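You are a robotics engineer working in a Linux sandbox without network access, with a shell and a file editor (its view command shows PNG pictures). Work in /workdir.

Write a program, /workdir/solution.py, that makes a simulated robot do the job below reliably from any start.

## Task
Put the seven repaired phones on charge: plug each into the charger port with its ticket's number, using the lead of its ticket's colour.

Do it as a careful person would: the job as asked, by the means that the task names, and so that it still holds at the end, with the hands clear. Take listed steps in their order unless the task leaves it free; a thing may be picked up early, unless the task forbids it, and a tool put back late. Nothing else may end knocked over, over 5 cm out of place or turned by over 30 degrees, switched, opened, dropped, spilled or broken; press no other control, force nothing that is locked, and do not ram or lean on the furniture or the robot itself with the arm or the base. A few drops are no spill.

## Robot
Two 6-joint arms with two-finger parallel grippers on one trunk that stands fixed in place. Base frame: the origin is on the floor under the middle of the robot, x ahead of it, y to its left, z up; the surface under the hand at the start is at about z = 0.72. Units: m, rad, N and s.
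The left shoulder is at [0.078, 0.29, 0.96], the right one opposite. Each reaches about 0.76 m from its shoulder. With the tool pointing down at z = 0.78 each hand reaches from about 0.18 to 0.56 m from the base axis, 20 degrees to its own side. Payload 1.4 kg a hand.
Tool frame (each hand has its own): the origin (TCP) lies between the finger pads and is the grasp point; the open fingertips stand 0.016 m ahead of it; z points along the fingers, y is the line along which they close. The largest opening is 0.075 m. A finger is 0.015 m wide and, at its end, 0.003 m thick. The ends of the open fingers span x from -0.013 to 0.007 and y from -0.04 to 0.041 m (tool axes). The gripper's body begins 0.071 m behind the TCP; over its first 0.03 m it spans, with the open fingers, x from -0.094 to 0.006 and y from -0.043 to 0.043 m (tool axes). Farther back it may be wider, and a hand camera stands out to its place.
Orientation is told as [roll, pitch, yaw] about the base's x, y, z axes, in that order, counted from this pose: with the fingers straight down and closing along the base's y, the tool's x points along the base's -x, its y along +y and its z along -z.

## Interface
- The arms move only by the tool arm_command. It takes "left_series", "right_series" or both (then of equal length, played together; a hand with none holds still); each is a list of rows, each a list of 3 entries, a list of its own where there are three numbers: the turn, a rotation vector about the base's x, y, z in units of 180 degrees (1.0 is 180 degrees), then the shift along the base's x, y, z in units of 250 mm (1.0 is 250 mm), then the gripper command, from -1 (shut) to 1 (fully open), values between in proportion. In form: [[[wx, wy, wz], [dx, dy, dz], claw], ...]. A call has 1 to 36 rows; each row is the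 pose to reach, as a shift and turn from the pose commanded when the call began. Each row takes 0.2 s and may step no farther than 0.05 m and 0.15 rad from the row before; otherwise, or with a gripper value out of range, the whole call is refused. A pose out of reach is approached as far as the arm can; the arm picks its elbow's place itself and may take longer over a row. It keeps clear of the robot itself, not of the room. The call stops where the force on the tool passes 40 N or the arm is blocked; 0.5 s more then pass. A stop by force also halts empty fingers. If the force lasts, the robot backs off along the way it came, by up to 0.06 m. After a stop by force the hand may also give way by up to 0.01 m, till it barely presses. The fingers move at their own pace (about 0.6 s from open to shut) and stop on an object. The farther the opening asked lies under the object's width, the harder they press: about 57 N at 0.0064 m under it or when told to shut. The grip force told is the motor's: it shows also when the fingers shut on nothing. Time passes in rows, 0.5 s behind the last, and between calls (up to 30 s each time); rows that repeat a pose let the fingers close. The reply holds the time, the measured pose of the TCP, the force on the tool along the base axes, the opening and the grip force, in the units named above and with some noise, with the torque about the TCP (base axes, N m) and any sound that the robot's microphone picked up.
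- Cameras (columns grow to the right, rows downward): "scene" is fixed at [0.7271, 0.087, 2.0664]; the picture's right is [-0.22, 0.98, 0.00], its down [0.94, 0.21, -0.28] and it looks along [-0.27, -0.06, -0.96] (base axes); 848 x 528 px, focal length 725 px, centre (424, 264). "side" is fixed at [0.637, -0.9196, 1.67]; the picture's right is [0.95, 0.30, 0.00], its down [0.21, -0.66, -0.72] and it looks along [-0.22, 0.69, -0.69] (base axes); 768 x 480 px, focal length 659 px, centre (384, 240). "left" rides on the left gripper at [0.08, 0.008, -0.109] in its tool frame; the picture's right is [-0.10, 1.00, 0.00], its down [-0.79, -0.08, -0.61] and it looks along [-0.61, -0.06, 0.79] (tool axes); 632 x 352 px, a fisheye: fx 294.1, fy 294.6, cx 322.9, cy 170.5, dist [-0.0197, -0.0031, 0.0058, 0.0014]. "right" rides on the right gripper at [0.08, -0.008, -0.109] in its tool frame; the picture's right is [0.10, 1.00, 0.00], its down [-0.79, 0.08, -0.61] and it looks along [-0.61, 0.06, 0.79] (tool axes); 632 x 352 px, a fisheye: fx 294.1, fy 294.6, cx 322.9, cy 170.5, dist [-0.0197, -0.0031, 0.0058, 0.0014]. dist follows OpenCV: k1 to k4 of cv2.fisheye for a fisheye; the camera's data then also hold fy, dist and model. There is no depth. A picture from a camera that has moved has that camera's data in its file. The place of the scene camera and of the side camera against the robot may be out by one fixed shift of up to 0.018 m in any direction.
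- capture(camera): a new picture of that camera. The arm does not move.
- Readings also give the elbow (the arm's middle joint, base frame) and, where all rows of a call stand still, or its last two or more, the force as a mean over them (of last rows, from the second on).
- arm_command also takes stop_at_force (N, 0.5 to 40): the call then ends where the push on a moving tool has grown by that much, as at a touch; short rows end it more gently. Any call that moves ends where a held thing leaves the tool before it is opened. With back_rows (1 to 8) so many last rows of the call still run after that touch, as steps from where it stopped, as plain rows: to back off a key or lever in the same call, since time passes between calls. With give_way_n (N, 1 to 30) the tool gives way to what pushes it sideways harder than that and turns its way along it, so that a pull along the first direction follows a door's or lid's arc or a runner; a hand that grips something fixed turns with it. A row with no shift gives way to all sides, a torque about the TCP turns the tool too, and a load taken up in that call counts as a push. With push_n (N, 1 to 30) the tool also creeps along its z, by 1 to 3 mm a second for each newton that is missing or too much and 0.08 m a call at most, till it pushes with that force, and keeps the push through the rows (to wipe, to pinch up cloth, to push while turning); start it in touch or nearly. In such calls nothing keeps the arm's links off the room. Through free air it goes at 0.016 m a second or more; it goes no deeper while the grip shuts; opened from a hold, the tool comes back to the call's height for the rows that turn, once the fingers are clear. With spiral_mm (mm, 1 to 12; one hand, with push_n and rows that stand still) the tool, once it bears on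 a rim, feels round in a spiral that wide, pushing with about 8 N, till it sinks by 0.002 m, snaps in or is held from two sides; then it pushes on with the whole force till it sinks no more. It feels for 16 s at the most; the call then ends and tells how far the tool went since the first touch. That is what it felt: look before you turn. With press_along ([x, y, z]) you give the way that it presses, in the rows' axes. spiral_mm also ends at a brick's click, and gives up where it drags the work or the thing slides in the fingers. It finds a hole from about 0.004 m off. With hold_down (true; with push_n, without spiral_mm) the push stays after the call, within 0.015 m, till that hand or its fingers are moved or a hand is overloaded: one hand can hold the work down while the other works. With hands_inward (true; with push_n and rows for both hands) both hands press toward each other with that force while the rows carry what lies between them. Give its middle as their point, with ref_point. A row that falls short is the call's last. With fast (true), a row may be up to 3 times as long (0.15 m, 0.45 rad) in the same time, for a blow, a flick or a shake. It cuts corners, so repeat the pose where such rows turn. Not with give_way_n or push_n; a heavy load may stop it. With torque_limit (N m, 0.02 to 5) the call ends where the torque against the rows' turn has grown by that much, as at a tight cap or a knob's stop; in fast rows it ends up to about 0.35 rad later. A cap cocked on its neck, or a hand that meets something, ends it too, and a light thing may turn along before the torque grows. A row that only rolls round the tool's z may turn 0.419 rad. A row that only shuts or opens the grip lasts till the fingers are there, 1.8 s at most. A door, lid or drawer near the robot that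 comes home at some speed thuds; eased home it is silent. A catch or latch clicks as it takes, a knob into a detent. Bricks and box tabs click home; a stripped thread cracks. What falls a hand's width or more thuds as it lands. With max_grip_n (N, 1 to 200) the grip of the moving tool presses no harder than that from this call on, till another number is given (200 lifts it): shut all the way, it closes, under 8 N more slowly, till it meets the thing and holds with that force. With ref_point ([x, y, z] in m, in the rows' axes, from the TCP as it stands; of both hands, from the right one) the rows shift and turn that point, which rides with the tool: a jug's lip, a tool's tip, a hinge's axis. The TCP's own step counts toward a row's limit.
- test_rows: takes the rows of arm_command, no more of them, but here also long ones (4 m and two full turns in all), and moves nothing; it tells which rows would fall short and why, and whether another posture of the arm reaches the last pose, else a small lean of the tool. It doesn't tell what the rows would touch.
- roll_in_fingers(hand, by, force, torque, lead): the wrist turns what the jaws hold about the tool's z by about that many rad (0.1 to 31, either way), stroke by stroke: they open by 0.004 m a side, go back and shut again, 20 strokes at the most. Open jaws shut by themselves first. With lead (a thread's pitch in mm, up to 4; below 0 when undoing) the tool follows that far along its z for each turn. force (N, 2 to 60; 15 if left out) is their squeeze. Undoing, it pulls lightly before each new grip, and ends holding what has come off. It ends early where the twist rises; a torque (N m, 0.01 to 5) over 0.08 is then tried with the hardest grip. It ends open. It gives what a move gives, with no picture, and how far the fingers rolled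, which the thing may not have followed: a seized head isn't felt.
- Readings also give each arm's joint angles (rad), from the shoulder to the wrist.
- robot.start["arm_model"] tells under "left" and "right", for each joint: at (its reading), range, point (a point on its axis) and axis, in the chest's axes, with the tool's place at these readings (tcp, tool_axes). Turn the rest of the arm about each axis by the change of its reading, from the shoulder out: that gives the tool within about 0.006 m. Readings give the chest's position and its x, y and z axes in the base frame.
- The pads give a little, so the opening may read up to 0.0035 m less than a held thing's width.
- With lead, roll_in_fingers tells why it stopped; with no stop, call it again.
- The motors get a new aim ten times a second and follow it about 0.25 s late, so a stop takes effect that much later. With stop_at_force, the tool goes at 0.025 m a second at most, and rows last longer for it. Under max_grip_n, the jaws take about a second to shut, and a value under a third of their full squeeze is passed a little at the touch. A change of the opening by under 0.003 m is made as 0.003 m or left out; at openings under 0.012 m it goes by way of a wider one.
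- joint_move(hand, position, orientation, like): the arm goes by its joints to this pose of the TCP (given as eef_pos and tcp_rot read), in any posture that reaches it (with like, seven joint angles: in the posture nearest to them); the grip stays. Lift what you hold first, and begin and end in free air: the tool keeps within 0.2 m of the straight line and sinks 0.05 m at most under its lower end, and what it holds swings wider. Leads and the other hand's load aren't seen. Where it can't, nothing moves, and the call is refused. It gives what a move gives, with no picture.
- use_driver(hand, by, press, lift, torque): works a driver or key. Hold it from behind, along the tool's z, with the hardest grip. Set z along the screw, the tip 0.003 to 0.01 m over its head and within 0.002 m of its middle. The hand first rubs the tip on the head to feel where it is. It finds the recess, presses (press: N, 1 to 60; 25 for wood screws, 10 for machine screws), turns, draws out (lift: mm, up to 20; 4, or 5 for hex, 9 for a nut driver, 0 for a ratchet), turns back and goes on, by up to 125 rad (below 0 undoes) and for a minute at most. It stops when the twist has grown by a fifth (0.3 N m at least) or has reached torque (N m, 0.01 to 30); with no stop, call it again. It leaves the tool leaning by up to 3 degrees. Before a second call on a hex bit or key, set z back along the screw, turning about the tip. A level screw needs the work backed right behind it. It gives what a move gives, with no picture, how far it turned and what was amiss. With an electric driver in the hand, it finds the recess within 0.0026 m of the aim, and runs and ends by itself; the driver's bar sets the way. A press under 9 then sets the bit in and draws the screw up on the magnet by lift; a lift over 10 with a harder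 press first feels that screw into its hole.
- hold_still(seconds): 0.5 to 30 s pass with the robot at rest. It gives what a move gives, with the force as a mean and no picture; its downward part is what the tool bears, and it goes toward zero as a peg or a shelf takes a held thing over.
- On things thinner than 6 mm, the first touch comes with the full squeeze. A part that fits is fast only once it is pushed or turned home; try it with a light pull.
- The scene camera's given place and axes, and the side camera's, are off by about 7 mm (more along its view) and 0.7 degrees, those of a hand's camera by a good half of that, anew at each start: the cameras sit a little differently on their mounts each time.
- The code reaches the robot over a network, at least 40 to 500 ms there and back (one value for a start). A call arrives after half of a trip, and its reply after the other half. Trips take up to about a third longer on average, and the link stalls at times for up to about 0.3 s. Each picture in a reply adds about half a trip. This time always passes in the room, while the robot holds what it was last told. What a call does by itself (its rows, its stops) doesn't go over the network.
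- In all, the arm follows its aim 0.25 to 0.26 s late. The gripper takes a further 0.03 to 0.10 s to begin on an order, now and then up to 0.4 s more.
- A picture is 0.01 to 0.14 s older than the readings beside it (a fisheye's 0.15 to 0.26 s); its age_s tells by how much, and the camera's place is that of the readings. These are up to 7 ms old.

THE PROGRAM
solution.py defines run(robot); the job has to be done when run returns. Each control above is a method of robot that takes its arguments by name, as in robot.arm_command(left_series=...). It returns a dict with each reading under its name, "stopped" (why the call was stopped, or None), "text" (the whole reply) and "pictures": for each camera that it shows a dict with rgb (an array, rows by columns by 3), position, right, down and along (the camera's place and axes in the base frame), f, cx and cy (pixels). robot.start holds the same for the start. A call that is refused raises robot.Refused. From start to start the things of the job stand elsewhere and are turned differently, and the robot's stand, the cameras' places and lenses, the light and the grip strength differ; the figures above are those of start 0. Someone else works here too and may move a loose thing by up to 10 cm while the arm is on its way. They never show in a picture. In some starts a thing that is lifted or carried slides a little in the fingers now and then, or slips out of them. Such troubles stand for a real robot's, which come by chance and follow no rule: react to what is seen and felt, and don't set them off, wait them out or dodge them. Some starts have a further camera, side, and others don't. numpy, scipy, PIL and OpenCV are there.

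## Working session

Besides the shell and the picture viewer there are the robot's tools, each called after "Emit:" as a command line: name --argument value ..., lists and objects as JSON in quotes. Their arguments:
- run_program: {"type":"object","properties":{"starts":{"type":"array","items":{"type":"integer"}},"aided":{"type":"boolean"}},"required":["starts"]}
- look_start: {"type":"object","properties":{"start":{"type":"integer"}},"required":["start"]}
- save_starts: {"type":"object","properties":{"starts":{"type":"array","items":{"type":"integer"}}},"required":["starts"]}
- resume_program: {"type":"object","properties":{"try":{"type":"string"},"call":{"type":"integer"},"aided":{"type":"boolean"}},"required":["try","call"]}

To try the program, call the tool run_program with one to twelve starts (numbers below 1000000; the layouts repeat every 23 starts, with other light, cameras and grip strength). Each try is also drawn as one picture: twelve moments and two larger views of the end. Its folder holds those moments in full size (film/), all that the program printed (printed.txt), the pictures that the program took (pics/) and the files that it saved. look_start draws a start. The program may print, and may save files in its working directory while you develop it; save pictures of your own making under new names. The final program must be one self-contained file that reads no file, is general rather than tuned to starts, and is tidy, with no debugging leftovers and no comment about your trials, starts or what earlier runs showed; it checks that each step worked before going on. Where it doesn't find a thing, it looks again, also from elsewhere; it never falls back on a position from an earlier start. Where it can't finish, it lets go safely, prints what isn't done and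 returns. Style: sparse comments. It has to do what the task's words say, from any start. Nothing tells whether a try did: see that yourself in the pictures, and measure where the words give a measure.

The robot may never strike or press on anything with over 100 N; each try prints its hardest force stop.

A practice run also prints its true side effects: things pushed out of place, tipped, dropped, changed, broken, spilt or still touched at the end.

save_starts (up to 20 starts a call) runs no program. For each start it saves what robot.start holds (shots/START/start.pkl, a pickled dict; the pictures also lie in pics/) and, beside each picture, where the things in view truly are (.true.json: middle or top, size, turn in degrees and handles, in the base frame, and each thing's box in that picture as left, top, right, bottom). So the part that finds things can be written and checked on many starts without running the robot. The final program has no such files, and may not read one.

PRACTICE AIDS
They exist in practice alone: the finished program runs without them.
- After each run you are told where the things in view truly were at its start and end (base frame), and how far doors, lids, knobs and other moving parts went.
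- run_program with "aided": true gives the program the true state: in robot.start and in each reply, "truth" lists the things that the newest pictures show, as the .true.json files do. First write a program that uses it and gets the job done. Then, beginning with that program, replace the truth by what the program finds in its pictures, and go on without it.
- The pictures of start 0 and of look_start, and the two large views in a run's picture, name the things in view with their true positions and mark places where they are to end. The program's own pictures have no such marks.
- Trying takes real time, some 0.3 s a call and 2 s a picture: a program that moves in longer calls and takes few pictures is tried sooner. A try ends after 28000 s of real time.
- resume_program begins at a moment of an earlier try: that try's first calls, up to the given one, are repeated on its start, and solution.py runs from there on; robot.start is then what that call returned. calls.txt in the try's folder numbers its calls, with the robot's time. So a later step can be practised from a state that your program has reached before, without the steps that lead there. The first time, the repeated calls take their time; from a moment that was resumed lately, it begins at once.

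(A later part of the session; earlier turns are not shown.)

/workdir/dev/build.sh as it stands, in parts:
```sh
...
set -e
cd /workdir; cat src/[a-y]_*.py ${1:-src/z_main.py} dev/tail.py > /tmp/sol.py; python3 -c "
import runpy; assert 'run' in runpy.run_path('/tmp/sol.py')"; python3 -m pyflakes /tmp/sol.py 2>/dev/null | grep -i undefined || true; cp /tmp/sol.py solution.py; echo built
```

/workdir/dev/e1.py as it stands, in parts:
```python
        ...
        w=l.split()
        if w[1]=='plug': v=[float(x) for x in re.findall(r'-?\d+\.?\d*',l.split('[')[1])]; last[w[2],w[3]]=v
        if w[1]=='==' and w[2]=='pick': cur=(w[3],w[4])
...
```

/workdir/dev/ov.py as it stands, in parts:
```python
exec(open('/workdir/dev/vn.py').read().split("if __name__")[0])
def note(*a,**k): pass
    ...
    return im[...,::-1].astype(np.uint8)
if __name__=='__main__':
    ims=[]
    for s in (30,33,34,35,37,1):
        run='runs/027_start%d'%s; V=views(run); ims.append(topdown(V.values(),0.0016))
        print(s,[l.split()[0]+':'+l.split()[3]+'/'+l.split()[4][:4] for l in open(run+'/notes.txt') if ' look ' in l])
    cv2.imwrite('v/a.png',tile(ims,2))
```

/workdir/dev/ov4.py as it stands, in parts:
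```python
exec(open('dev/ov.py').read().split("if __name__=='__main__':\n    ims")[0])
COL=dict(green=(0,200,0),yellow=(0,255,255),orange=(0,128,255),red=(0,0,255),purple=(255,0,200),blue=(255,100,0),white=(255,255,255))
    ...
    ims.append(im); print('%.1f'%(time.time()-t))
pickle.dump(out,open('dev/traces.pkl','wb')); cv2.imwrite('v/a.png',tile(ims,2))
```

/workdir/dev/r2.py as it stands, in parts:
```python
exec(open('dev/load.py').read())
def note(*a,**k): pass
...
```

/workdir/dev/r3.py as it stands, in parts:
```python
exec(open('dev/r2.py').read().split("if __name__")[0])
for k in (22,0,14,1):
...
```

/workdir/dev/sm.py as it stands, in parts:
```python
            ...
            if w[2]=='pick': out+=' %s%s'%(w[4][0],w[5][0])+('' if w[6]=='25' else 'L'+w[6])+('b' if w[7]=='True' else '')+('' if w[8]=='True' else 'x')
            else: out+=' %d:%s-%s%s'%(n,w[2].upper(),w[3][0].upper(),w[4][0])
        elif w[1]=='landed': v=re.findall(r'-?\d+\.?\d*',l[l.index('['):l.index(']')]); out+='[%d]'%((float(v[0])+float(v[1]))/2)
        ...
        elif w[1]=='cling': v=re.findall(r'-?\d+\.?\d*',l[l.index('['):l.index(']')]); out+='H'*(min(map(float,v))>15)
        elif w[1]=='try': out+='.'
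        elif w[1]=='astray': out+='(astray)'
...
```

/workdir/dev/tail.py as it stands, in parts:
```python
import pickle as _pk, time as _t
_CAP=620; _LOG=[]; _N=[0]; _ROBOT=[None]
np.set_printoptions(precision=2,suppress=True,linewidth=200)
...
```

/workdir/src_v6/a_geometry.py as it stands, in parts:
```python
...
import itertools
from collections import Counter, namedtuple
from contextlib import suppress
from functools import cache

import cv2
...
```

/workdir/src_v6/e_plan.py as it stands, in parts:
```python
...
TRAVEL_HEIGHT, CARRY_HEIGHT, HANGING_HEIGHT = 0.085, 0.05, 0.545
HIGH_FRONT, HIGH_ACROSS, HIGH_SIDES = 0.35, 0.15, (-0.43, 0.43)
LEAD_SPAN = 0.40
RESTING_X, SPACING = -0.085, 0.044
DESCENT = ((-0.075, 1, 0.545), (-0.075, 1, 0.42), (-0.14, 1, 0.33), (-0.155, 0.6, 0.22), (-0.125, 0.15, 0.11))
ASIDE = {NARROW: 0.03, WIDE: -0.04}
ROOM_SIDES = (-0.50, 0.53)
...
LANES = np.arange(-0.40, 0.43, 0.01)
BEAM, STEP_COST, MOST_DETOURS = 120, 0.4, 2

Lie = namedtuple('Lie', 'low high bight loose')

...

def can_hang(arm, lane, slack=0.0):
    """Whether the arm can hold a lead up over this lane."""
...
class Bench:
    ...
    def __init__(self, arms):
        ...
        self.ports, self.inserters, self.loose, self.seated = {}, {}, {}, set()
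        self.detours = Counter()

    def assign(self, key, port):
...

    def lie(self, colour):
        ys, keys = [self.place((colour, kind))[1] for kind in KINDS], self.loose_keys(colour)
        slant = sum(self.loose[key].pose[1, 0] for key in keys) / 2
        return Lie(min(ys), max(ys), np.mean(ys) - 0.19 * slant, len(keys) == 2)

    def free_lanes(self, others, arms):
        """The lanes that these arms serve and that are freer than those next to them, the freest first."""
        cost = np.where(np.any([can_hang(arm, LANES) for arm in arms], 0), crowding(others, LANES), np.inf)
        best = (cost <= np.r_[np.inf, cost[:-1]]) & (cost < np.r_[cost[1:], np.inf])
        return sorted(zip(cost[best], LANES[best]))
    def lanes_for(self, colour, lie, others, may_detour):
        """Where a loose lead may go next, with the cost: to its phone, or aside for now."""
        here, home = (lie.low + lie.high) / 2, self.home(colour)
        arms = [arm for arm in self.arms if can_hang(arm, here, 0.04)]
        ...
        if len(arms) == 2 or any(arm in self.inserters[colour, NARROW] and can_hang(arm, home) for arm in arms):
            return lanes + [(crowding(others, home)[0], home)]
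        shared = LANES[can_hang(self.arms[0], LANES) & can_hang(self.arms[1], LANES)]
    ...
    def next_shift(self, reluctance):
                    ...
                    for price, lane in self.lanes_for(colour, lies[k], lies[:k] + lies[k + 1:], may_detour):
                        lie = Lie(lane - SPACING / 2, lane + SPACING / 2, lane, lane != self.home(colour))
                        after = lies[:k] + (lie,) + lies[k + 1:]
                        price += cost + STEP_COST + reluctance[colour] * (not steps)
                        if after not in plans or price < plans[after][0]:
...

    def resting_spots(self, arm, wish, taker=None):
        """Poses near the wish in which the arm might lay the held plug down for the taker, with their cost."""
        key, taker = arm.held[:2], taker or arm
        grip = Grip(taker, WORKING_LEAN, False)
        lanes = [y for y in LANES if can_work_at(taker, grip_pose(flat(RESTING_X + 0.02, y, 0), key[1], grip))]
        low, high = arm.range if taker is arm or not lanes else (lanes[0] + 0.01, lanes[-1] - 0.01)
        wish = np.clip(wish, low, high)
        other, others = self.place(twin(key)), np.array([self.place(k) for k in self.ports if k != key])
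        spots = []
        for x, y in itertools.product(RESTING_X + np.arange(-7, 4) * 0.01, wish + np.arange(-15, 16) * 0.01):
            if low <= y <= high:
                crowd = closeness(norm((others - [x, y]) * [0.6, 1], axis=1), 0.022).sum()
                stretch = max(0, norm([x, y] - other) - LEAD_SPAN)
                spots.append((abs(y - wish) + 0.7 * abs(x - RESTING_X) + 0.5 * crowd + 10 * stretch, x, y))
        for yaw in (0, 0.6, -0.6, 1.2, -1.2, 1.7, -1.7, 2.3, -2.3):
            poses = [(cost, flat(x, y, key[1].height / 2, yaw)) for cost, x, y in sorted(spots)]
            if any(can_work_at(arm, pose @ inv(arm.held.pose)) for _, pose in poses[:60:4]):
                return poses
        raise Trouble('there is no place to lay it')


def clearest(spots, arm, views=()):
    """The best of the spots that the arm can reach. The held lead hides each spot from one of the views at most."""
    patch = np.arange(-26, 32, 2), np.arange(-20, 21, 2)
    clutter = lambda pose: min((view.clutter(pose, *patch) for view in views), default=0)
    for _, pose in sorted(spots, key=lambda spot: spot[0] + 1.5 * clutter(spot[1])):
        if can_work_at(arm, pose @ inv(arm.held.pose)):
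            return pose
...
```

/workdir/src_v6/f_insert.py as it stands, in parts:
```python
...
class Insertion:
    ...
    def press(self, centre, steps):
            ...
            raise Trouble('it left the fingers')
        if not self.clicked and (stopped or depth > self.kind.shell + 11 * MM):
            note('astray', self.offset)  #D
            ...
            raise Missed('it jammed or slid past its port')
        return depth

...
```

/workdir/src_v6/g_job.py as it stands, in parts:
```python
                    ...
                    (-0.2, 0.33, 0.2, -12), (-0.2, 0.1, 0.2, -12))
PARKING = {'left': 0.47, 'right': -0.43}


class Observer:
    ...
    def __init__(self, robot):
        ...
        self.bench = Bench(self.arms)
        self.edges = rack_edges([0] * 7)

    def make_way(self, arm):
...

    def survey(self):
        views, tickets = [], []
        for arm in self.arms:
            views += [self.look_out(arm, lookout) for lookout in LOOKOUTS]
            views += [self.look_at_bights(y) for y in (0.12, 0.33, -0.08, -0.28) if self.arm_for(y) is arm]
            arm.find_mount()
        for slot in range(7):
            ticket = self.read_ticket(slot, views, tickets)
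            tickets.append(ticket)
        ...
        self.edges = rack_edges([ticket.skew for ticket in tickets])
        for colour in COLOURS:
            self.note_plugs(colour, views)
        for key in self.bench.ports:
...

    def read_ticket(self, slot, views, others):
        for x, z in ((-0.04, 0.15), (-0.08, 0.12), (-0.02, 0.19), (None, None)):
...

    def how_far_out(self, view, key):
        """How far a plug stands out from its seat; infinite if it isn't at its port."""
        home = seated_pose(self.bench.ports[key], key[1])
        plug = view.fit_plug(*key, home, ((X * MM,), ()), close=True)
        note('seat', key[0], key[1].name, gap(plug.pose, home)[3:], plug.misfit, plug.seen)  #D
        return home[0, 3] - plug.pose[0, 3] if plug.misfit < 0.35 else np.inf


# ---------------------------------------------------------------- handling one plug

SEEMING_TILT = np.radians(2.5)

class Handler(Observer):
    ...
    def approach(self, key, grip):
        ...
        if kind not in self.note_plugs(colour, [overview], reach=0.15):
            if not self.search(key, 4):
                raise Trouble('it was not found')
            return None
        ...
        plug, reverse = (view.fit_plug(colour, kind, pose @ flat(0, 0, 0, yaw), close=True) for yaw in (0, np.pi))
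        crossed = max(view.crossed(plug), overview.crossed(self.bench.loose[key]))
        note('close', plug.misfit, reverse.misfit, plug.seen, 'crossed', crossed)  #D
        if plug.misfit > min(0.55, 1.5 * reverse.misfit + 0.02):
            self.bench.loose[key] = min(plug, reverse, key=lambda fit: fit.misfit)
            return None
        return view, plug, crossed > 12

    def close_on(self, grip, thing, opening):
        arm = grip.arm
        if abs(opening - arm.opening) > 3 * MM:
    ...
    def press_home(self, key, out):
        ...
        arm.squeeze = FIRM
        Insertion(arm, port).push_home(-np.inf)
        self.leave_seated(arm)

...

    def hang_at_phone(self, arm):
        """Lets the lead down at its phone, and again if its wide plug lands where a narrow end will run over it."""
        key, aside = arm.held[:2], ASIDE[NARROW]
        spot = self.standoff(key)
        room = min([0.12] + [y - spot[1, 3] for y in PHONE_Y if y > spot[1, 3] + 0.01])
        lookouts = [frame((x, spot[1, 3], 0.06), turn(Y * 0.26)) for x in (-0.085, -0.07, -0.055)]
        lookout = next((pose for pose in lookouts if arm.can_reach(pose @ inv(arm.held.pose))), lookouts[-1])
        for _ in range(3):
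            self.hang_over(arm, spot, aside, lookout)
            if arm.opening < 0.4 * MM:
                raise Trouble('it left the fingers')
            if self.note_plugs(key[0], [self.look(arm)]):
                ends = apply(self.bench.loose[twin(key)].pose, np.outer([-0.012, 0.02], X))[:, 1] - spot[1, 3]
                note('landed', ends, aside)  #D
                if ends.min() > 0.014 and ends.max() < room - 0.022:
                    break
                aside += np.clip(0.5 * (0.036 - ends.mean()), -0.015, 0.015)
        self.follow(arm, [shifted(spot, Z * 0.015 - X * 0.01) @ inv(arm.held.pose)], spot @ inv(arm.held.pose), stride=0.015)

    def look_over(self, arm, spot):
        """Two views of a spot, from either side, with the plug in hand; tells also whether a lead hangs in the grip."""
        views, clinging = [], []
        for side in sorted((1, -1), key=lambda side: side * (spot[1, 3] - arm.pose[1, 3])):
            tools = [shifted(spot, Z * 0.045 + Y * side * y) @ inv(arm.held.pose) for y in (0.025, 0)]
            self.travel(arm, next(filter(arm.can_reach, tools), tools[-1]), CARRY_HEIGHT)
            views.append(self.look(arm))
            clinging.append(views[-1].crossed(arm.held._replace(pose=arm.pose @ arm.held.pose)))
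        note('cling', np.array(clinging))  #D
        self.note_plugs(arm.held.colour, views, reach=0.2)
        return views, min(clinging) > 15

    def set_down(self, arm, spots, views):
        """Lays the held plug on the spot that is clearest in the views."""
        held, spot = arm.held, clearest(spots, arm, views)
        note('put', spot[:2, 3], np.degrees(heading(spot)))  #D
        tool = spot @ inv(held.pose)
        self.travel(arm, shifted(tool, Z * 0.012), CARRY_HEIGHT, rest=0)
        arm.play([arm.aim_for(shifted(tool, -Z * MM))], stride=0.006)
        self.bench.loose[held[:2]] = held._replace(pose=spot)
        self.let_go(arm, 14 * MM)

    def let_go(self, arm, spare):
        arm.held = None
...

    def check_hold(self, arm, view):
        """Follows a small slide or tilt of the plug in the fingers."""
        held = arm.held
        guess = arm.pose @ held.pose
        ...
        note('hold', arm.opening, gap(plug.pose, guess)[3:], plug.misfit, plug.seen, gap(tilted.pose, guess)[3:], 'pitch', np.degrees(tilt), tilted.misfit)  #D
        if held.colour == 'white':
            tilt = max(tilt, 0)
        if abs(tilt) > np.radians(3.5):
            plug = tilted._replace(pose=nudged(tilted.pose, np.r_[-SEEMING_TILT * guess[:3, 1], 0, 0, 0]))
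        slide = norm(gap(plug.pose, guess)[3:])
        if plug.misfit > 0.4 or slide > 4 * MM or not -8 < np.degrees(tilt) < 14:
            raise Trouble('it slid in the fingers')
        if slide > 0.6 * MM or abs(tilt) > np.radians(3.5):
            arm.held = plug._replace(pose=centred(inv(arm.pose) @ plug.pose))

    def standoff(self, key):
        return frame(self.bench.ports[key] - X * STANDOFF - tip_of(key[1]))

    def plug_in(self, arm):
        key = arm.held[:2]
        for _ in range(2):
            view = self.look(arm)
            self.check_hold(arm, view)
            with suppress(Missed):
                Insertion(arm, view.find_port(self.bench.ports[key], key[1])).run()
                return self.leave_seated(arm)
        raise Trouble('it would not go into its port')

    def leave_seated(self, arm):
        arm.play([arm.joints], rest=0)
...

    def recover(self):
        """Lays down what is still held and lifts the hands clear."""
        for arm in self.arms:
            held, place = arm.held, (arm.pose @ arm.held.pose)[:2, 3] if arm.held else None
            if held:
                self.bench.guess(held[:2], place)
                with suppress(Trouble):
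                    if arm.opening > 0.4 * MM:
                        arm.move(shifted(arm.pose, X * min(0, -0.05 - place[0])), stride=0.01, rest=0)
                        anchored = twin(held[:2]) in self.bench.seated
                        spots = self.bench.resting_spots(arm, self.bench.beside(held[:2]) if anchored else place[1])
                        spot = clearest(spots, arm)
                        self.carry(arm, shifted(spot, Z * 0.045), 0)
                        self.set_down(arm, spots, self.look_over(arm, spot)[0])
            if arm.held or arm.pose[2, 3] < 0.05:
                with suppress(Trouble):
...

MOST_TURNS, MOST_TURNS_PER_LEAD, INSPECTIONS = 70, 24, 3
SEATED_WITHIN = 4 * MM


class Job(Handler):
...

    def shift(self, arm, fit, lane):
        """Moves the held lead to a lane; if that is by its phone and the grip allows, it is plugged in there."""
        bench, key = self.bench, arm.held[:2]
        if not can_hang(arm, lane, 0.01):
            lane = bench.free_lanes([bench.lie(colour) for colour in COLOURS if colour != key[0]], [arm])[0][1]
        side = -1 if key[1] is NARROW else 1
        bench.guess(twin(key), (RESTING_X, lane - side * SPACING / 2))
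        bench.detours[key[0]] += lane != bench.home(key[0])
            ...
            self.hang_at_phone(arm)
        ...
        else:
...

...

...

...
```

View /workdir/v/a.png

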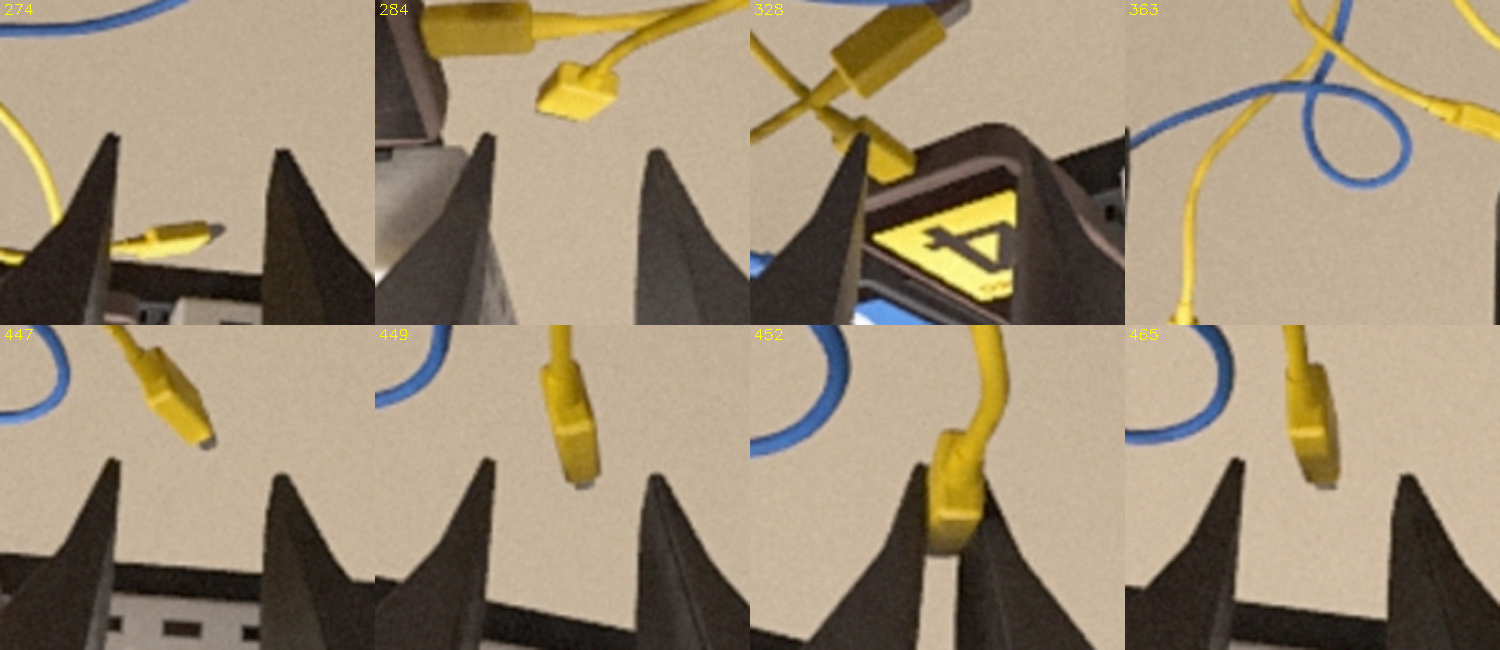

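```bash
cd /workdir && python3 - <<'E'
exec(open('dev/ed.py').read())
# ---- planner
sub('e_plan.py',"HIGH_SIDES = 0.35, 0.15, (-0.43, 0.43)","HIGH_SIDES = 0.35, 0.15, (-0.43, 0.47)")
sub('e_plan.py',"DESCENT = ((-0.075, 1, 0.545), (-0.075, 1, 0.42), (-0.14, 1, 0.33), (-0.155, 0.6, 0.22), (-0.125, 0.15, 0.11))\nASIDE = {NARROW: 0.03, WIDE: -0.04}",
 "DESCENT = ((-0.063, 1, 0.545), (-0.063, 1, 0.42), (-0.128, 1, 0.33), (-0.143, 0.6, 0.22), (-0.113, 0.15, 0.11))\nASIDE = {NARROW: 0.047, WIDE: -0.047}")
between('e_plan.py',"Lie = namedtuple(","def can_hang(",'''BIGHTS_FROM, FRONT_SPREAD, BACK_SPREAD = -0.15, (-0.028, 0.022), (-0.075, 0.02)

Lie = namedtuple('Lie', 'lane low high back_low back_high loose')


def twin(key):
    return key[0], NARROW if key[1] is WIDE else WIDE


def closeness(distance, scale):
    return np.exp(-(distance / scale) ** 2)


def laid(lane, loose):
    """How a lead lies that is let down in a lane."""
    return Lie(lane, *(lane + spread for spread in FRONT_SPREAD + BACK_SPREAD), loose)


def crowding(lies, lanes, for_good=False):
    """How much these leads are in the way of laying another one down in each lane.

    One that stays there should cover no loose lead, nor one that will be finished before it."""
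    lane, low, high, back_low, back_high, loose = np.array(lies).T[:, :, None]
    own = laid(lanes, True)
    front = np.maximum(np.maximum(low - own.high, own.low - high), 0)
    back = np.maximum(back_low - own.back_high, own.back_low - back_high)
    cost = 3 * closeness(front, 0.017) + ramp(-back, -0.02, 0.035) * np.where(loose, 1.4 if for_good else 0.5, 0.1)
    inner = (loose == 0) & (lane * lanes > 0) & (abs(lane) < abs(lanes))
    return (cost + 1.4 * for_good * inner * closeness(lane - lanes, 0.11)).sum(0)


''')
sub('e_plan.py',"        self.detours = Counter()\n","        self.traces, self.detours, self.used_spots = {}, Counter(), defaultdict(list)\n")
sub('a_geometry.py',"from collections import Counter, namedtuple","from collections import Counter, defaultdict, namedtuple")
sub('a_geometry.py',"from functools import cache\n","")
between('e_plan.py',"    def lie(self, colour):","    def free_lanes(",'''    def lie(self, colour):
        ends, loose = np.array([self.place((colour, kind)) for kind in KINDS]), len(self.loose_keys(colour)) == 2
        usual = laid(ends[:, 1].mean() if loose else self.home(colour), loose)
        x, y = (self.traces.get(colour, ends) if loose else ends).T
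        front = np.r_[y[x > BIGHTS_FROM], ends[:, 1] - 6 * MM, ends[:, 1] + 6 * MM]
        back = y[x <= BIGHTS_FROM] if (x <= BIGHTS_FROM).sum() > 30 else usual[3:5]
        return Lie(usual.lane, min(front), max(front), min(back), max(back), loose)

''')
sub('e_plan.py',"here, home = (lie.low + lie.high) / 2, self.home(colour)","here, home = lie.lane, self.home(colour)")
sub('e_plan.py',"[(crowding(others, home)[0], home)]","[(crowding(others, home, True)[0], home)]")
sub('e_plan.py','''                        lie = Lie(lane - SPACING / 2, lane + SPACING / 2, lane, lane != self.home(colour))
                        after = lies[:k] + (lie,) + lies[k + 1:]
''','''                        after = lies[:k] + (laid(lane, lane != self.home(colour)),) + lies[k + 1:]
''')
between('e_plan.py',"    def resting_spots(","def clearest(",'''    def resting_spots(self, arm, wish, taker=None):
        """Poses near the wish in which the arm might lay the held plug down for the taker, with their cost."""
        key, (low, high) = arm.held[:2], arm.range
        if taker:
            grip, side = Grip(taker, WORKING_LEAN, False), SIDES[taker.side]
            edge = next((y for y in LANES[::side] if all(
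                can_work_at(taker, grip_pose(flat(RESTING_X + 0.02, y, 0, yaw), key[1], grip)) for yaw in (0, 0.9 * side))), 0)
            low, high = (max(low, edge), high) if side > 0 else (low, min(high, edge))
        wish, other = np.clip(wish, low, high), self.place(twin(key))
        shunned = np.array([self.place(k) for k in self.ports if k != key])
        spots = []
        for x, y in itertools.product(RESTING_X + np.arange(-7, 4) * 0.01, wish + np.arange(-15, 16) * 0.01):
            if low <= y <= high:
                crowd = closeness(norm((shunned - [x, y]) * [0.6, 1], axis=1), 0.022).sum()
                stale = sum(closeness(norm(spot - [x, y]), 0.025) for spot in self.used_spots[key])
                stretch = max(0, norm([x, y] - other) - LEAD_SPAN)
                spots.append((abs(y - wish) + 0.7 * abs(x - RESTING_X) + 0.5 * crowd + 0.025 * stale + 10 * stretch, x, y))
        # A plug that is laid well to the side of its seated twin keeps its place best when it points away from it.
        slant = np.clip(4 * (wish - other[1]), -0.4, 0.4) * (twin(key) in self.seated and abs(wish - other[1]) > 0.06)
        for yaw in (slant, 0, 0.6, -0.6, 1.2, -1.2, 1.7, -1.7, 2.3, -2.3):
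            poses = [(cost, flat(x, y, key[1].height / 2, yaw)) for cost, x, y in sorted(spots)]
            if any(can_work_at(arm, pose @ inv(arm.held.pose)) for _, pose in poses[:60:4]):
                return poses
        raise Trouble('there is no place to lay it')


''')
# ---- insertion
between('f_insert.py',"        if not self.clicked and (stopped or depth >","        return depth",'''        over = depth > self.kind.shell + MM and height > 3.5 * MM
        if not self.clicked and (stopped or over or depth > self.kind.shell + 11 * MM):
            note('astray', self.offset)  #D
            self.withdraw(0.015 * over)
            raise Missed('it jammed or slid past its port')
''')
# ---- observer
sub('g_job.py','''    def survey(self):
        views, tickets = [], []
        for arm in self.arms:
            views += [self.look_out(arm, lookout) for lookout in LOOKOUTS]
            views += [self.look_at_bights(y) for y in (0.12, 0.33, -0.08, -0.28) if self.arm_for(y) is arm]
            arm.find_mount()
        for slot in range(7):
''','''    def look_round(self):
        views = []
        for arm in self.arms:
            views += [self.look_out(arm, lookout) for lookout in LOOKOUTS]
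            views += [self.look_at_bights(y) for y in (0.12, 0.33, -0.08, -0.28) if self.arm_for(y) is arm]
        return views

    def survey(self):
        views, tickets = self.look_round(), []
        for arm in self.arms:
            arm.find_mount()
        for slot in range(7):
''')
between('g_job.py',"        for colour in COLOURS:\n            self.note_plugs(colour, views)","    def read_ticket(",'''        self.note_leads(views)

    def note_leads(self, views):
        """Updates how all leads lie, and searches for the plugs of loose leads that the views don't show."""
        bench, missing = self.bench, []
        for colour in COLOURS:
            seen, keys = self.note_plugs(colour, views), bench.loose_keys(colour)
            if len(keys) == 2:
                bench.traces[colour] = trace(colour, views)
                missing += [key for key in keys if key[1] not in seen]
        for key in missing:
            if key not in bench.loose:
                bench.guess(key, bench.place(twin(key)))
        for key in missing:
            self.search(key, 3)
        self.disturbed = False

''')
sub('g_job.py',"        self.edges = rack_edges([0] * 7)\n","        self.edges, self.disturbed = rack_edges([0] * 7), False\n")
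between('g_job.py',"    def how_far_out(","\n\n# ---------------------------------------------------------------- handling",'''    def how_far_out(self, view, key):
        """How far a plug stands out from its seat, with its phone if that was drawn along; infinite if it isn't there."""
        home = seated_pose(self.bench.ports[key], key[1])
        fit = lambda back: view.fit_plug(*key, shifted(home, -X * back), ((X * MM,), ()), close=True)
        plug = fit(0)
        if plug.misfit > 0.35 or home[0, 3] - plug.pose[0, 3] > SEATED_WITHIN:
            backs = np.arange(0, 0.06 if key[1] is NARROW else 0.015, 0.006)
            plug = min(map(fit, backs), key=lambda plug: plug.misfit + (plug.seen < 0.5))
        note('seat', key[0], key[1].name, gap(plug.pose, home)[3:], plug.misfit, plug.seen)  #D
        return home[0, 3] - plug.pose[0, 3] if plug.misfit < 0.35 else np.inf
''')
sub('g_job.py',"PARKING = {'left': 0.47, 'right': -0.43}\n","PARKING = {'left': 0.47, 'right': -0.43}\nSEATED_WITHIN = 4 * MM\n")
sub('g_job.py',"INSPECTIONS = 70, 24, 3\nSEATED_WITHIN = 4 * MM\n","INSPECTIONS = 70, 24, 3\n")
# ---- handler
sub('g_job.py','''        crossed = max(view.crossed(plug), overview.crossed(self.bench.loose[key]))
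        note('close', plug.misfit, reverse.misfit, plug.seen, 'crossed', crossed)  #D
''','''        crossed = max(view.crossed(plug), overview.crossed(self.bench.loose[key]))
        if plug.misfit > 0.2:
            on_edge = kind._replace(width=kind.height, height=kind.width)
            upright = view.fit_plug(colour, on_edge, shifted(pose, Z * (kind.width - kind.height) / 2), close=True)
            if upright.misfit < 0.5 * plug.misfit:
                plug, crossed = upright._replace(kind=kind), view.crossed(upright)
                note('upright')  #D
        note('close', plug.misfit, reverse.misfit, plug.seen, 'crossed', crossed)  #D
''')
sub('g_job.py','''        Insertion(arm, port).push_home(-np.inf)
''','''        insertion = Insertion(arm, port)
        insertion.press(np.zeros(3), [(x / MM, 0, 2) for x in np.arange(kind.shell - out, kind.shell - 3 * MM, 3 * MM)])
        insertion.push_home(-np.inf)
''')
between('g_job.py',"    def hang_at_phone(","    def let_go(",'''    def hang_at_phone(self, arm):
        """Lets the lead down at its phone, and again if its wide plug lands where a narrow end will run over it."""
        key, aside = arm.held[:2], ASIDE[NARROW]
        spot = self.standoff(key)
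        room = min([0.12] + [y - spot[1, 3] for y in PHONE_Y if y > spot[1, 3] + 0.01])
        lookouts = [frame((x, spot[1, 3], 0.085), turn(Y * 0.35)) for x in (-0.1, -0.085, -0.07, -0.055)]
        lookout = next((pose for pose in lookouts if arm.can_reach(pose @ inv(arm.held.pose))), lookouts[-1])
        for _ in range(3):
            self.hang_over(arm, spot, aside, lookout)
            if arm.opening < 0.4 * MM:
                raise Trouble('it left the fingers')
            view = self.look(arm)
            self.check_lane(view, key[0])
            if self.note_plugs(key[0], [view]):
                landed = self.bench.loose[twin(key)].pose
                ends = apply(landed, np.outer([-0.012, 0.02], X))[:, 1] - spot[1, 3]
                note('landed', ends, aside, np.degrees(heading(landed)), landed[0, 3])  #D
                if ends.min() > 0.012 and ends.max() < room - 0.034 and landed[0, 0] > 0.6:
                    break
                aside += np.clip(0.7 * (0.026 - ends.mean()), -0.02, 0.02)
        self.follow(arm, [shifted(spot, Z * 0.015 - X * 0.01) @ inv(arm.held.pose)], spot @ inv(arm.held.pose), stride=0.015)

    def check_lane(self, view, colour):
        """Makes sure that no loose lead has been dragged to where this one is to stay."""
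        bench, lane = self.bench, laid(self.bench.home(colour), False)
        x, y = np.mgrid[BIGHTS_FROM:-0.01:MM, lane.low:lane.high:MM]
        for other in COLOURS:
            lie = bench.lie(other)
            if other != colour and lie.loose and (lie.high < lane.low or lie.low > lane.high):
                area = view.cable(other, np.dstack([x, y, 0 * x + 2 * MM])).sum()
                if area: note('in lane', other, area)  #D
                if area > 250 and bench.detours[colour] < MOST_DETOURS:
                    bench.detours[colour] += 1
                    raise Trouble('another lead has fallen into its lane')

    def look_over(self, arm, spot):
        """Two views of a spot, from either side, with the plug in hand."""
        views = []
        for side in sorted((1, -1), key=lambda side: side * (spot[1, 3] - arm.pose[1, 3])):
            tools = [shifted(spot, Z * 0.045 + Y * side * y) @ inv(arm.held.pose) for y in (0.025, 0)]
            self.travel(arm, next(filter(arm.can_reach, tools), tools[-1]), CARRY_HEIGHT)
            views.append(self.look(arm))
        self.note_plugs(arm.held.colour, views, reach=0.2)
        return views

    def set_down(self, arm, spots):
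        """Lays the held plug on the clearest of the spots."""
        held = arm.held
        spot = clearest(spots, arm, self.look_over(arm, clearest(spots, arm)))
        note('put', spot[:2, 3], np.degrees(heading(spot)))  #D
        tool = spot @ inv(held.pose)
        self.travel(arm, shifted(tool, Z * 0.012), CARRY_HEIGHT, rest=0)
        arm.play([arm.aim_for(shifted(tool, -Z * MM))], stride=0.006)
        self.bench.loose[held[:2]] = held._replace(pose=spot)
        self.bench.used_spots[held[:2]].append(spot[:2, 3])
        if -2 * MM < arm.opening - held.kind.height < 0.8 * MM:
            self.tip_over(arm, (-1) ** len(self.bench.used_spots[held[:2]]))
        self.let_go(arm, 14 * MM)

    def tip_over(self, arm, side):
        """Lets go of a plug that stands on its edge and pushes it over with a fingertip."""
        kind, arm.held = arm.held.kind, None
        note('tip', side)  #D
        arm.work_jaws(arm.opening + 18 * MM)
        raised = shifted(arm.pose, Z * (0.65 * kind.width - fingertip_height(arm.pose)))
        arm.move(raised, shifted(raised, raised[:3, 1] * side * 0.022), stride=0.005)

''')
sub('g_job.py','''    def check_hold(self, arm, view):
        """Follows a small slide or tilt of the plug in the fingers."""
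''','''    def check_hold(self, arm, view, heed_tilt=None):
        """Follows a small slide or tilt of the plug in the fingers; tells whether it followed a tilt.

        Shadow can feign a tilt, so unless told otherwise it heeds one only where the plug shows clearly."""
''')
between('g_job.py',"        if held.colour == 'white':\n            tilt = max(tilt, 0)","    def standoff(",'''        if held.colour == 'white':
            tilt = max(tilt, 0)
        if heed_tilt is None:
            heed_tilt = plug.seen > 0.72 and held.colour != 'white'
        leaning = heed_tilt and abs(tilt) > np.radians(3.5)
        if leaning:
            plug = tilted._replace(pose=nudged(tilted.pose, np.r_[-SEEMING_TILT * guess[:3, 1], 0, 0, 0]))
        slide = norm(gap(plug.pose, guess)[3:])
        if min(plug.misfit, tilted.misfit) > 0.4 or slide > 4 * MM or not -8 < np.degrees(tilt) < 14:
            raise Trouble('it slid in the fingers')
        if slide > 0.6 * MM or leaning:
            arm.held = plug._replace(pose=centred(inv(arm.pose) @ plug.pose))
        return leaning

''')
between('g_job.py',"    def plug_in(","    def leave_seated(",'''    def plug_in(self, arm):
        held, heed_tilt, arm.squeeze = arm.held, None, FIRM
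        for _ in range(2):
            arm.held, view = held, self.look(arm)
            heed_tilt = not self.check_hold(arm, view, heed_tilt)
            with suppress(Missed):
                Insertion(arm, view.find_port(self.bench.ports[held[:2]], held.kind)).run()
                return self.leave_seated(arm)
        raise Trouble('it would not go into its port')

''')
between('g_job.py',"                        anchored = twin(held[:2])","            if arm.held or arm.pose",'''                        anchored = twin(held[:2]) in self.bench.seated
                        self.lay_aside(arm, self.bench.beside(held[:2]) if anchored else place[1], arm if anchored else None)
''')
sub('g_job.py','''    def recover(self):
''','''    def lay_aside(self, arm, wish, taker):
        spots = self.bench.resting_spots(arm, wish, taker)
        spot = clearest(spots, arm)
        if norm((spot - arm.pose)[:2, 3]) > 0.07:
            self.carry(arm, shifted(spot, Z * 0.045), 0)
        self.set_down(arm, spots)

    def recover(self):
''')
sub('g_job.py','''            if held:
                self.bench.guess(held[:2], place)
''','''            if held:
                self.bench.guess(held[:2], place)
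                self.disturbed = True
''')
# ---- job
between('g_job.py',"    def shift(self, arm, fit, lane):","    def inspect(",'''    def shift(self, arm, fit, lane):
        """Moves the held lead to a lane; if that is by its phone and the grip allows, it is plugged in there."""
        bench, key = self.bench, arm.held[:2]
        if not can_hang(arm, lane, 0.01):
            lane = bench.free_lanes([bench.lie(colour) for colour in COLOURS if colour != key[0]], [arm])[0][1]
        side = np.sign(ASIDE[key[1]])
        bench.guess(twin(key), (RESTING_X, lane + side * SPACING / 2))
        bench.traces.pop(key[0], None)
        bench.detours[key[0]] += lane != bench.home(key[0])
        if fit and key[1] is NARROW and lane == bench.home(key[0]) and arm in bench.inserters[key]:
            self.hang_at_phone(arm)
            self.plug_in(arm)
        else:
            spots = bench.resting_spots(arm, lane - side * SPACING / 2)
            spot = clearest(spots, arm)
            self.hang_over(arm, spot, ASIDE[key[1]] + side * 0.01, shifted(spot, Z * 0.045))
            self.set_down(arm, spots)

    def sort(self, colour, lane):
        """Moves a loose lead. After each setback it is taken in another way."""
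        bench, setbacks, source = self.bench, self.setbacks[colour], self.bench.lie(colour)
        ends, way = bench.loose_keys(colour), setbacks % 6
        arms = sorted(self.arms, key=lambda arm: -SIDES[arm.side] * (lane + self.calibration.rack[1, 3]))
        note('hand', apply(inv(bench.loose[ends[0]].pose), bench.loose[ends[1]].pose[:3, 3]))  #D
        if way % 3 == 2:
            arm, fit = self.take_by_cable(ends[way // 3], setbacks // 6), False
        else:
            key, movers = ends[way % 3], [arm for arm in arms if can_hang(arm, lane)]
            arm, fit, _ = self.take(key, movers if any(grips(movers, bench.loose[key])) else arms, careful=way < 2)
        self.shift(arm, fit, lane)
        self.setbacks[colour] = 0
        self.check_neighbours(colour, source)

    def check_neighbours(self, colour, source):
        """Looks whether the loose leads that lay next to this one were dragged along with it."""
        bench, (low, high) = self.bench, np.sort(source[1:5])[[0, -1]]
        near = [other for other in COLOURS if other != colour and (lie := bench.lie(other)).loose
                and min(lie[1:5]) < high + 0.02 and max(lie[1:5]) > low - 0.02]
        view = None
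        for other in sorted(near, key=lambda other: bench.lie(other).lane):
            keys, lane, self.setbacks[other] = bench.loose_keys(other), bench.lie(other).lane, 0
            if not view or abs(view.pose[1, 3] - lane) > 0.11:
                view = self.look_from(self.arm_for(lane), -0.19, (lane + source.lane) / 2, 0.17, 15)
            before = np.array([bench.place(key) for key in keys])
            seen = self.note_plugs(other, [view], reach=0.15)
            if len(seen) < 2 or norm(before - [bench.place(key) for key in keys], axis=1).max() > 0.025:
                note('== dragged', other, other)  #D
                self.disturbed = True
                break

    def finish(self, colour):
        """Plugs in the second end of a lead. After each setback it is taken in another way."""
        bench, setbacks, (key,) = self.bench, self.setbacks[colour], self.bench.loose_keys(colour)
        inserters, here = bench.inserters[key], bench.place(key)[1]
        if setbacks % 3 == 2:
            arm, fit, crossed = self.take_by_cable(key, setbacks // 3), False, True
        else:
            arm, fit, crossed = self.take(key, inserters + [arm for arm in self.arms if arm not in inserters], False)
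        if crossed and (setbacks < 6 or setbacks % 3 == 2):
            # A lead that is caught in the grip would drag its phone along, so this plug goes only a short way.
            self.lay_aside(arm, np.clip(bench.beside(key), here - 0.06, here + 0.06), arm)
        elif fit and arm in inserters:
            self.carry(arm, self.standoff(key), 0.2)
            return self.plug_in(arm)
        else:
            self.lay_aside(arm, bench.beside(key), arm if arm in inserters else inserters[0])
        self.setbacks[colour] += crossed or len(bench.used_spots[key]) > 3

    def take_turn(self, colours):
        """Sorts loose leads first. Then the leads are finished from the charger outward, so none covers a plug."""
        loose = {colour: 0.15 * self.setbacks[colour] for colour in colours if self.bench.lie(colour).loose}
        if loose and self.disturbed:
            self.note_leads(self.look_round())
        inmost = min(colours, key=lambda colour: abs(self.bench.ports[colour, NARROW][1]))
        colour, lane = self.bench.next_shift(loose) if loose else (inmost, None)
        note('#### turn', colour, lane, self.setbacks[colour], loose and [(c[0], round(float(y), 2)) for c, y in self.bench.whole[1]])  #D
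        self.turns[colour] += 1
        try:
            self.sort(colour, lane) if loose else self.finish(colour)
        except Trouble as trouble:
            note('!! TROUBLE', colour, '-', trouble)  #D
            self.setbacks[colour] += 1
            self.recover()

''')
between('g_job.py',"            out = self.how_far_out(view, key) if view","        return all_seated",'''            outs = [self.how_far_out(view, key) if view and abs(view.pose[1, 3] - port[1]) < 0.09 else np.inf]
            for x, y, z in ((-0.06, 0.03, 0.11), (-0.04, 0, 0.08), (-0.07, -0.03, 0.12)):
                if min(outs) > SEATED_WITHIN:
                    view = self.look_from(self.arm_for(port[1]), x, port[1] + y, z, WORKING_LEAN)
                    outs.append(self.how_far_out(view, key))
            out, second = sorted(outs + [np.inf])[:2]
            if out > SEATED_WITHIN:
                note('== unseated', key[0], key[1].name, outs)  #D
                view, all_seated = None, False
                self.bench.guess(key, port[:2] - (0.06, 0))
                if out < key[1].shell + 3 * MM or second < out + 4 * MM:
                    with suppress(Trouble):
                        self.press_home(key, out)
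                    self.recover()
''')
E
cat > dev/pl2.py <<'E'
exec(open('dev/ov.py').read().split("if __name__=='__main__':\n    ims")[0])
exec(open('dev/r2.py').read().split("if __name__")[0].replace("exec(open('dev/load.py').read())",""))
import re
T=dict(green=(0,1),red=(1,3),white=(2,2),purple=(3,5),yellow=(4,4),blue=(5,7),orange=(6,6))
for s in (30,33,34,35,37,1):
    run='runs/027_start%d'%s; tr=pickle.load(open('dev/traces.pkl','rb'))
    c,arms=setup(s%23); b=Bench(arms)
    for col,(slot,n) in T.items(): b.assign((col,WIDE),charger_port(n)); b.assign((col,NARROW),phone_port(slot)); b.traces[col]=tr[s,col]
    for l in open(run+'/notes.txt'):
        w=l.split()
        if w[1]=='plug': v=[float(x) for x in re.findall(r'-?\d+\.?\d*',l.split('[')[1])]; b.loose[w[2],KN[w[3]]]=Plug(w[2],KN[w[3]],flat(v[0]*MM,v[1]*MM,0,np.radians(v[2])),0,1)
    t=time.time(); b.next_shift({col:0 for col in COLOURS})
    print(s,'%.1fs'%(time.time()-t),'%.2f'%b.whole[0],' '.join('%s@%d%s'%(col[0].upper(),round(y*100),'' if y==b.home(col) else '*') for col,y in b.whole[1]),'   ',' '.join('%s%d..%d/%d..%d'%(col[0].upper(),*np.round(np.array(b.lie(col)[1:5])*100)) for col in sorted(COLOURS,key=lambda k:b.lie(k).lane)))
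E
python3 dev/pl2.py
```

```text
30 1.2s 7.19 R@42* P@-40* G@33* Y@13* O@-30 W@0* B@-22 Y@-14 R@16* G@42 R@34 W@26 P@18     P-38..-25/-33..-21 Y-27..-18/-31..-21 W-17..-4/-22..-9 O-3..6/-10..3 G13..22/11..20 B20..27/20..29 R33..43/36..47
33 1.0s 5.77 O@-40* R@2* G@42 B@14* R@34 W@26 P@0* O@-30 Y@-40* B@-22 P@18 Y@-14     P-34..-25/-32..-23 Y-22..-15/-20..-10 W-13..-5/-16..-7 O-7..4/-10..1 G8..16/6..15 B22..30/19..28 R31..41/27..37
34 1.3s 8.00 P@-40* O@-30 Y@-14 W@-22* R@0* G@42 B@19* R@34 P@3* B@-40* W@19* W@26 P@18 B@-22     P-36..-28/-34..-25 Y-20..-11/-18..-8 W-8..4/-4..8 O-3..8/-8..5 G10..19/12..23 B21..28/12..28 R33..41/24..39
35 1.2s 7.78 O@-40* P@5* O@-30 G@-40* Y@17* B@-22 R@34 P@42* W@0* Y@-14 W@26 P@18 G@2* G@42     P-30..-24/-30..-20 Y-25..-15/-22..-11 W-11..-4/-14..-5 O2..10/0..9 G15..27/19..30 B24..31/24..38 R39..47/40..51
37 1.4s 9.53 P@-40* W@-28* Y@-14 G@-5* B@20* R@34 B@42* W@20* W@26 O@-27* P@18 O@-30 B@7* B@-22 G@2* G@42     P-41..-29/-44..-33 Y-20..-14/-21..-12 W-9..-3/-7..3 O1..8/0..9 G15..24/17..27 B22..29/22..35 R32..46/37..49
1 1.3s 7.06 Y@-17* P@-40* O@-30 R@5* G@42 W@17* B@-6* R@34 W@26 Y@10* B@-22 Y@-14 P@6* P@18     P-33..-26/-42..-26 Y-26..-18/-25..-15 W-12..-5/-12..-4 O2..14/6..17 G13..19/9..18 B23..33/21..31 R36..42/34..42
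```

```bash
cd /workdir && for sc in 0.7 1.0 1.4; do echo $sc; sed "s/^T=dict/STEP_COST=$sc; BEAM=400\nT=dict/" dev/pl2.py > /tmp/pl2.py; python3 /tmp/pl2.py | sed 's/     .*//'; done
```

```text
0.7
30 2.9s 10.12 R@34 P@-40* G@42 Y@13* O@-30 W@0* B@-22 Y@-14 W@26 P@18
33 3.4s 9.37 O@-40* R@2* G@42 B@14* R@34 W@26 P@0* O@-30 Y@-40* B@-22 P@18 Y@-14
34 3.9s 11.48 P@-40* O@-30 Y@-14 W@-22* R@0* G@42 B@19* R@34 W@3* B@-22 W@26 P@6* P@18
35 3.4s 9.81 P@-40* O@-30 Y@5* B@-22 G@23* R@34 G@42 W@20* Y@-14 W@26 P@18
37 3.2s 9.56 P@-40* O@-30 W@1* Y@10* B@-22 Y@-14 R@10* G@42 R@34 W@26 P@18
1 3.6s 10.25 O@-40* B@5* R@34 G@42 W@26 P@-6* P@18 Y@-14 O@-30 B@-22
1.0
30 2.8s 13.12 R@34 G@42 P@-40* Y@13* O@-30 W@0* B@-22 Y@-14 W@26 P@18
33 3.1s 12.56 O@-40* B@2* R@34 G@42 W@26 P@14* O@-30 Y@-14 P@18 B@-22
34 3.0s 13.61 R@34 G@42 P@-40* O@-30 Y@-14 B@18* B@-22 W@26 P@6* P@18
35 2.9s 12.34 P@-40* O@-30 W@0* Y@-14 B@-22 R@9* G@42 R@34 W@26 P@18
37 2.9s 12.29 P@-40* O@-30 W@1* Y@-14 B@-22 R@10* G@42 R@34 W@26 P@18
1 3.2s 13.25 O@-40* B@5* R@34 G@42 W@26 P@-6* P@18 Y@-14 O@-30 B@-22
1.4
30 2.5s 16.75 R@34 G@42 W@13* P@-40* Y@-14 O@-30 B@-22 W@26 P@18
33 3.0s 16.56 O@-40* B@2* R@34 G@42 P@14* O@-30 W@26 Y@-14 B@-22 P@18
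34 2.8s 17.61 P@-40* O@-30 R@34 Y@-14 G@42 B@18* B@-22 W@26 P@6* P@18
35 2.8s 16.34 P@-40* O@-30 W@0* Y@-14 B@-22 R@9* G@42 R@34 W@26 P@18
37 2.5s 15.90 P@-40* O@-30 W@1* Y@-14 B@-22 R@34 G@42 W@26 P@18
1 3.1s 17.25 O@-40* B@5* R@34 G@42 W@26 P@-6* P@18 Y@-14 O@-30 B@-22
```

```bash
cd /workdir && python3 - <<'E'
exec(open('dev/ed.py').read())
sub('e_plan.py',"BEAM, STEP_COST, MOST_DETOURS = 120, 0.4, 2\n\n","BEAM, STEP_COST, MOST_DETOURS = 300, 1.0, 2\n")
sub('g_job.py',"            self.search(key, 3)\n","            self.search(key, 4)\n")
sub('g_job.py','''        self.shift(arm, fit, lane)
        self.setbacks[colour] = 0
''','''        self.setbacks[colour] = 0
        self.shift(arm, fit, lane)
''')
sub('g_job.py',"        if way % 3 == 2:\n            arm, fit = self.take_by_cable(ends","        self.setbacks[colour] += 1\n        if way % 3 == 2:\n            arm, fit = self.take_by_cable(ends")
sub('g_job.py',"        inserters, here = bench.inserters[key], bench.place(key)[1]\n","        inserters = bench.inserters[key]\n        self.setbacks[colour] += 1\n")
sub('g_job.py',"            self.lay_aside(arm, np.clip(bench.beside(key), here - 0.06, here + 0.06), arm)\n","            self.lay_aside(arm, arm.pose[1, 3] + np.clip(bench.beside(key) - arm.pose[1, 3], -0.06, 0.06), arm)\n")
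sub('g_job.py',"            return self.plug_in(arm)\n        else:","            self.plug_in(arm)\n        else:")
sub('g_job.py',"        self.setbacks[colour] += crossed or len(bench.used_spots[key]) > 3\n","            self.setbacks[colour] -= len(bench.used_spots[key]) < 4\n")
sub('g_job.py',"            self.setbacks[colour] += 1\n            self.recover()","            self.recover()")
s=open('dev/sm.py').read()
s=s.replace("            else: out+=' %d:%s","            elif w[2]=='dragged': out+=' DRAG-'+w[3][0].upper()\n            else: out+=' %d:%s")
s=s.replace("        elif w[1]=='try':","        elif w[1]=='upright': out+='E'\n        elif w[1]=='tip': out+='(tip)'\n        elif w[1]=='hand': v=re.findall(r'-?\\d+\\.?\\d*',l[l.index('['):l.index(']')]); out+='m'*(float(v[1])<0)\n        elif w[1]=='try':")
s=s.replace("SH={","SH={'another lead has fallen into its lane':'LANE',")
open('dev/sm.py','w').write(s)
s=open('dev/tail.py').read().replace('_CAP=620','_CAP=760'); open('dev/tail.py','w').write(s)
E
cat > dev/lint.py <<'E'
# crude check for undefined names and attributes
import ast,builtins,sys,symtable
src=open('/workdir/solution.py').read(); top=symtable.symtable(src,'s','exec')
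known={s.get_name() for s in top.get_symbols() if s.is_assigned() or s.is_imported() or s.is_namespace()}|set(dir(builtins)); used=set()
def walk(t):
    for s in t.get_symbols():
        if s.is_referenced() and (s.is_global() or t is top):
            used.add(s.get_name())
            if s.get_name() not in known: print('undefined',s.get_name(),'in',t.get_name())
    for c in t.get_children(): walk(c)
walk(top); print('unused:',sorted(known-set(dir(builtins))-used))
tree=ast.parse(src); defs={n.name for n in ast.walk(tree) if isinstance(n,ast.FunctionDef)}; attrs={n.attr for n in ast.walk(tree) if isinstance(n,ast.Attribute)}
stored={n.attr for n in ast.walk(tree) if isinstance(n,ast.Attribute) and isinstance(n.ctx,ast.Store)}
for n in ast.walk(tree):
    if isinstance(n,ast.Attribute) and isinstance(n.value,(ast.Name,ast.Attribute)) and getattr(n.value,'id',getattr(n.value,'attr','')) in('self','bench','arm','view','job') and n.attr not in defs|stored: print('no attribute',n.attr,n.lineno)
print('unused defs:',sorted(defs-attrs-used-{n.id for n in ast.walk(tree) if isinstance(n,ast.Name)}))
E
dev/build.sh && python3 dev/lint.py && sed -n '/def finish/,/def take_turn/p' src/g_job.py
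cat > /tmp/t.py <<'E'
exec(open('dev/pl2.py').read().split("for s in (30")[0])
for k in (14,6,18,7,0,5):
    c,arms=setup(k); b=Bench(arms)
    for col,(slot,n) in T.items(): b.assign((col,WIDE),charger_port(n)); b.assign((col,NARROW),phone_port(slot)); b.seated.add((col,NARROW)); b.guess((col,WIDE),(-0.08,PHONE_Y[slot]+0.03))
    out=[]
    for col in T:
        key=(col,WIDE); arm=arms[PHONE_Y[T[col][0]]<0]; arm.held=Plug(col,WIDE,inv(grip_pose(flat(0,0,0),WIDE,Grip(arm,25,False)))@flat(0,0,.004),0,0)
        t=time.time(); ins=b.inserters[key]; sp=clearest(b.resting_spots(arm,b.beside(key),arm if arm in ins else ins[0]),arm)
        out.append('%s %s %d,%d,%d'%(col[0],''.join(a.side[0] for a in ins),sp[0,3]*100,round(sp[1,3]*100),np.degrees(heading(sp))))
    print(k,' | '.join(out),'%.1f'%(time.time()-t))
E
python3 /tmp/t.py
```

```text
built
unused: []
unused defs: ['__getattr__']
    def finish(self, colour):
        """Plugs in the second end of a lead. After each setback it is taken in another way."""
        bench, setbacks, (key,) = self.bench, self.setbacks[colour], self.bench.loose_keys(colour)
        inserters = bench.inserters[key]
        self.setbacks[colour] += 1
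        if setbacks % 3 == 2:
            arm, fit, crossed = self.take_by_cable(key, setbacks // 3), False, True
        else:
            arm, fit, crossed = self.take(key, inserters + [arm for arm in self.arms if arm not in inserters], False)
        if crossed and (setbacks < 6 or setbacks % 3 == 2):
            # A lead that is caught in the grip would drag its phone along, so this plug goes only a short way.
            self.lay_aside(arm, arm.pose[1, 3] + np.clip(bench.beside(key) - arm.pose[1, 3], -0.06, 0.06), arm)
        elif fit and arm in inserters:
            self.carry(arm, self.standoff(key), 0.2)
            self.plug_in(arm)
        else:
            self.lay_aside(arm, bench.beside(key), arm if arm in inserters else inserters[0])
            self.setbacks[colour] -= len(bench.used_spots[key]) < 4

    def take_turn(self, colours):
14 g r -8,14,-22 | r r -8,14,-22 | w r -8,14,-15 | p r -8,17,0 | y r -8,-11,0 | b r -8,-19,0 | o r -8,-28,0 0.1
6 g r -8,14,-22 | r r -8,14,-22 | w r -8,14,0 | p r -8,18,0 | y r -8,-11,0 | b r -8,-19,0 | o r -8,-28,0 0.1
18 g rl -8,45,0 | r r -11,23,-16 | w rl -8,28,0 | p r -8,20,0 | y r -8,-11,0 | b r -8,-19,0 | o r -8,-28,0 0.0
7 g rl -8,45,0 | r r -8,14,-22 | w r -8,14,-22 | p r -8,14,0 | y r -8,-11,0 | b r -8,-19,0 | o r -8,-28,0 0.1
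0 g lr -8,45,0 | r rl -8,36,0 | w rl -8,28,0 | p rl -8,20,0 | y rl -8,-11,0 | b r -8,-19,0 | o r -8,-28,0 0.1
5 g l -8,45,0 | r lr -8,36,0 | w lr -8,28,0 | p lr -8,20,0 | y lr -8,-11,0 | b rl -8,-19,0 | o rl -8,-28,0 0.1
```

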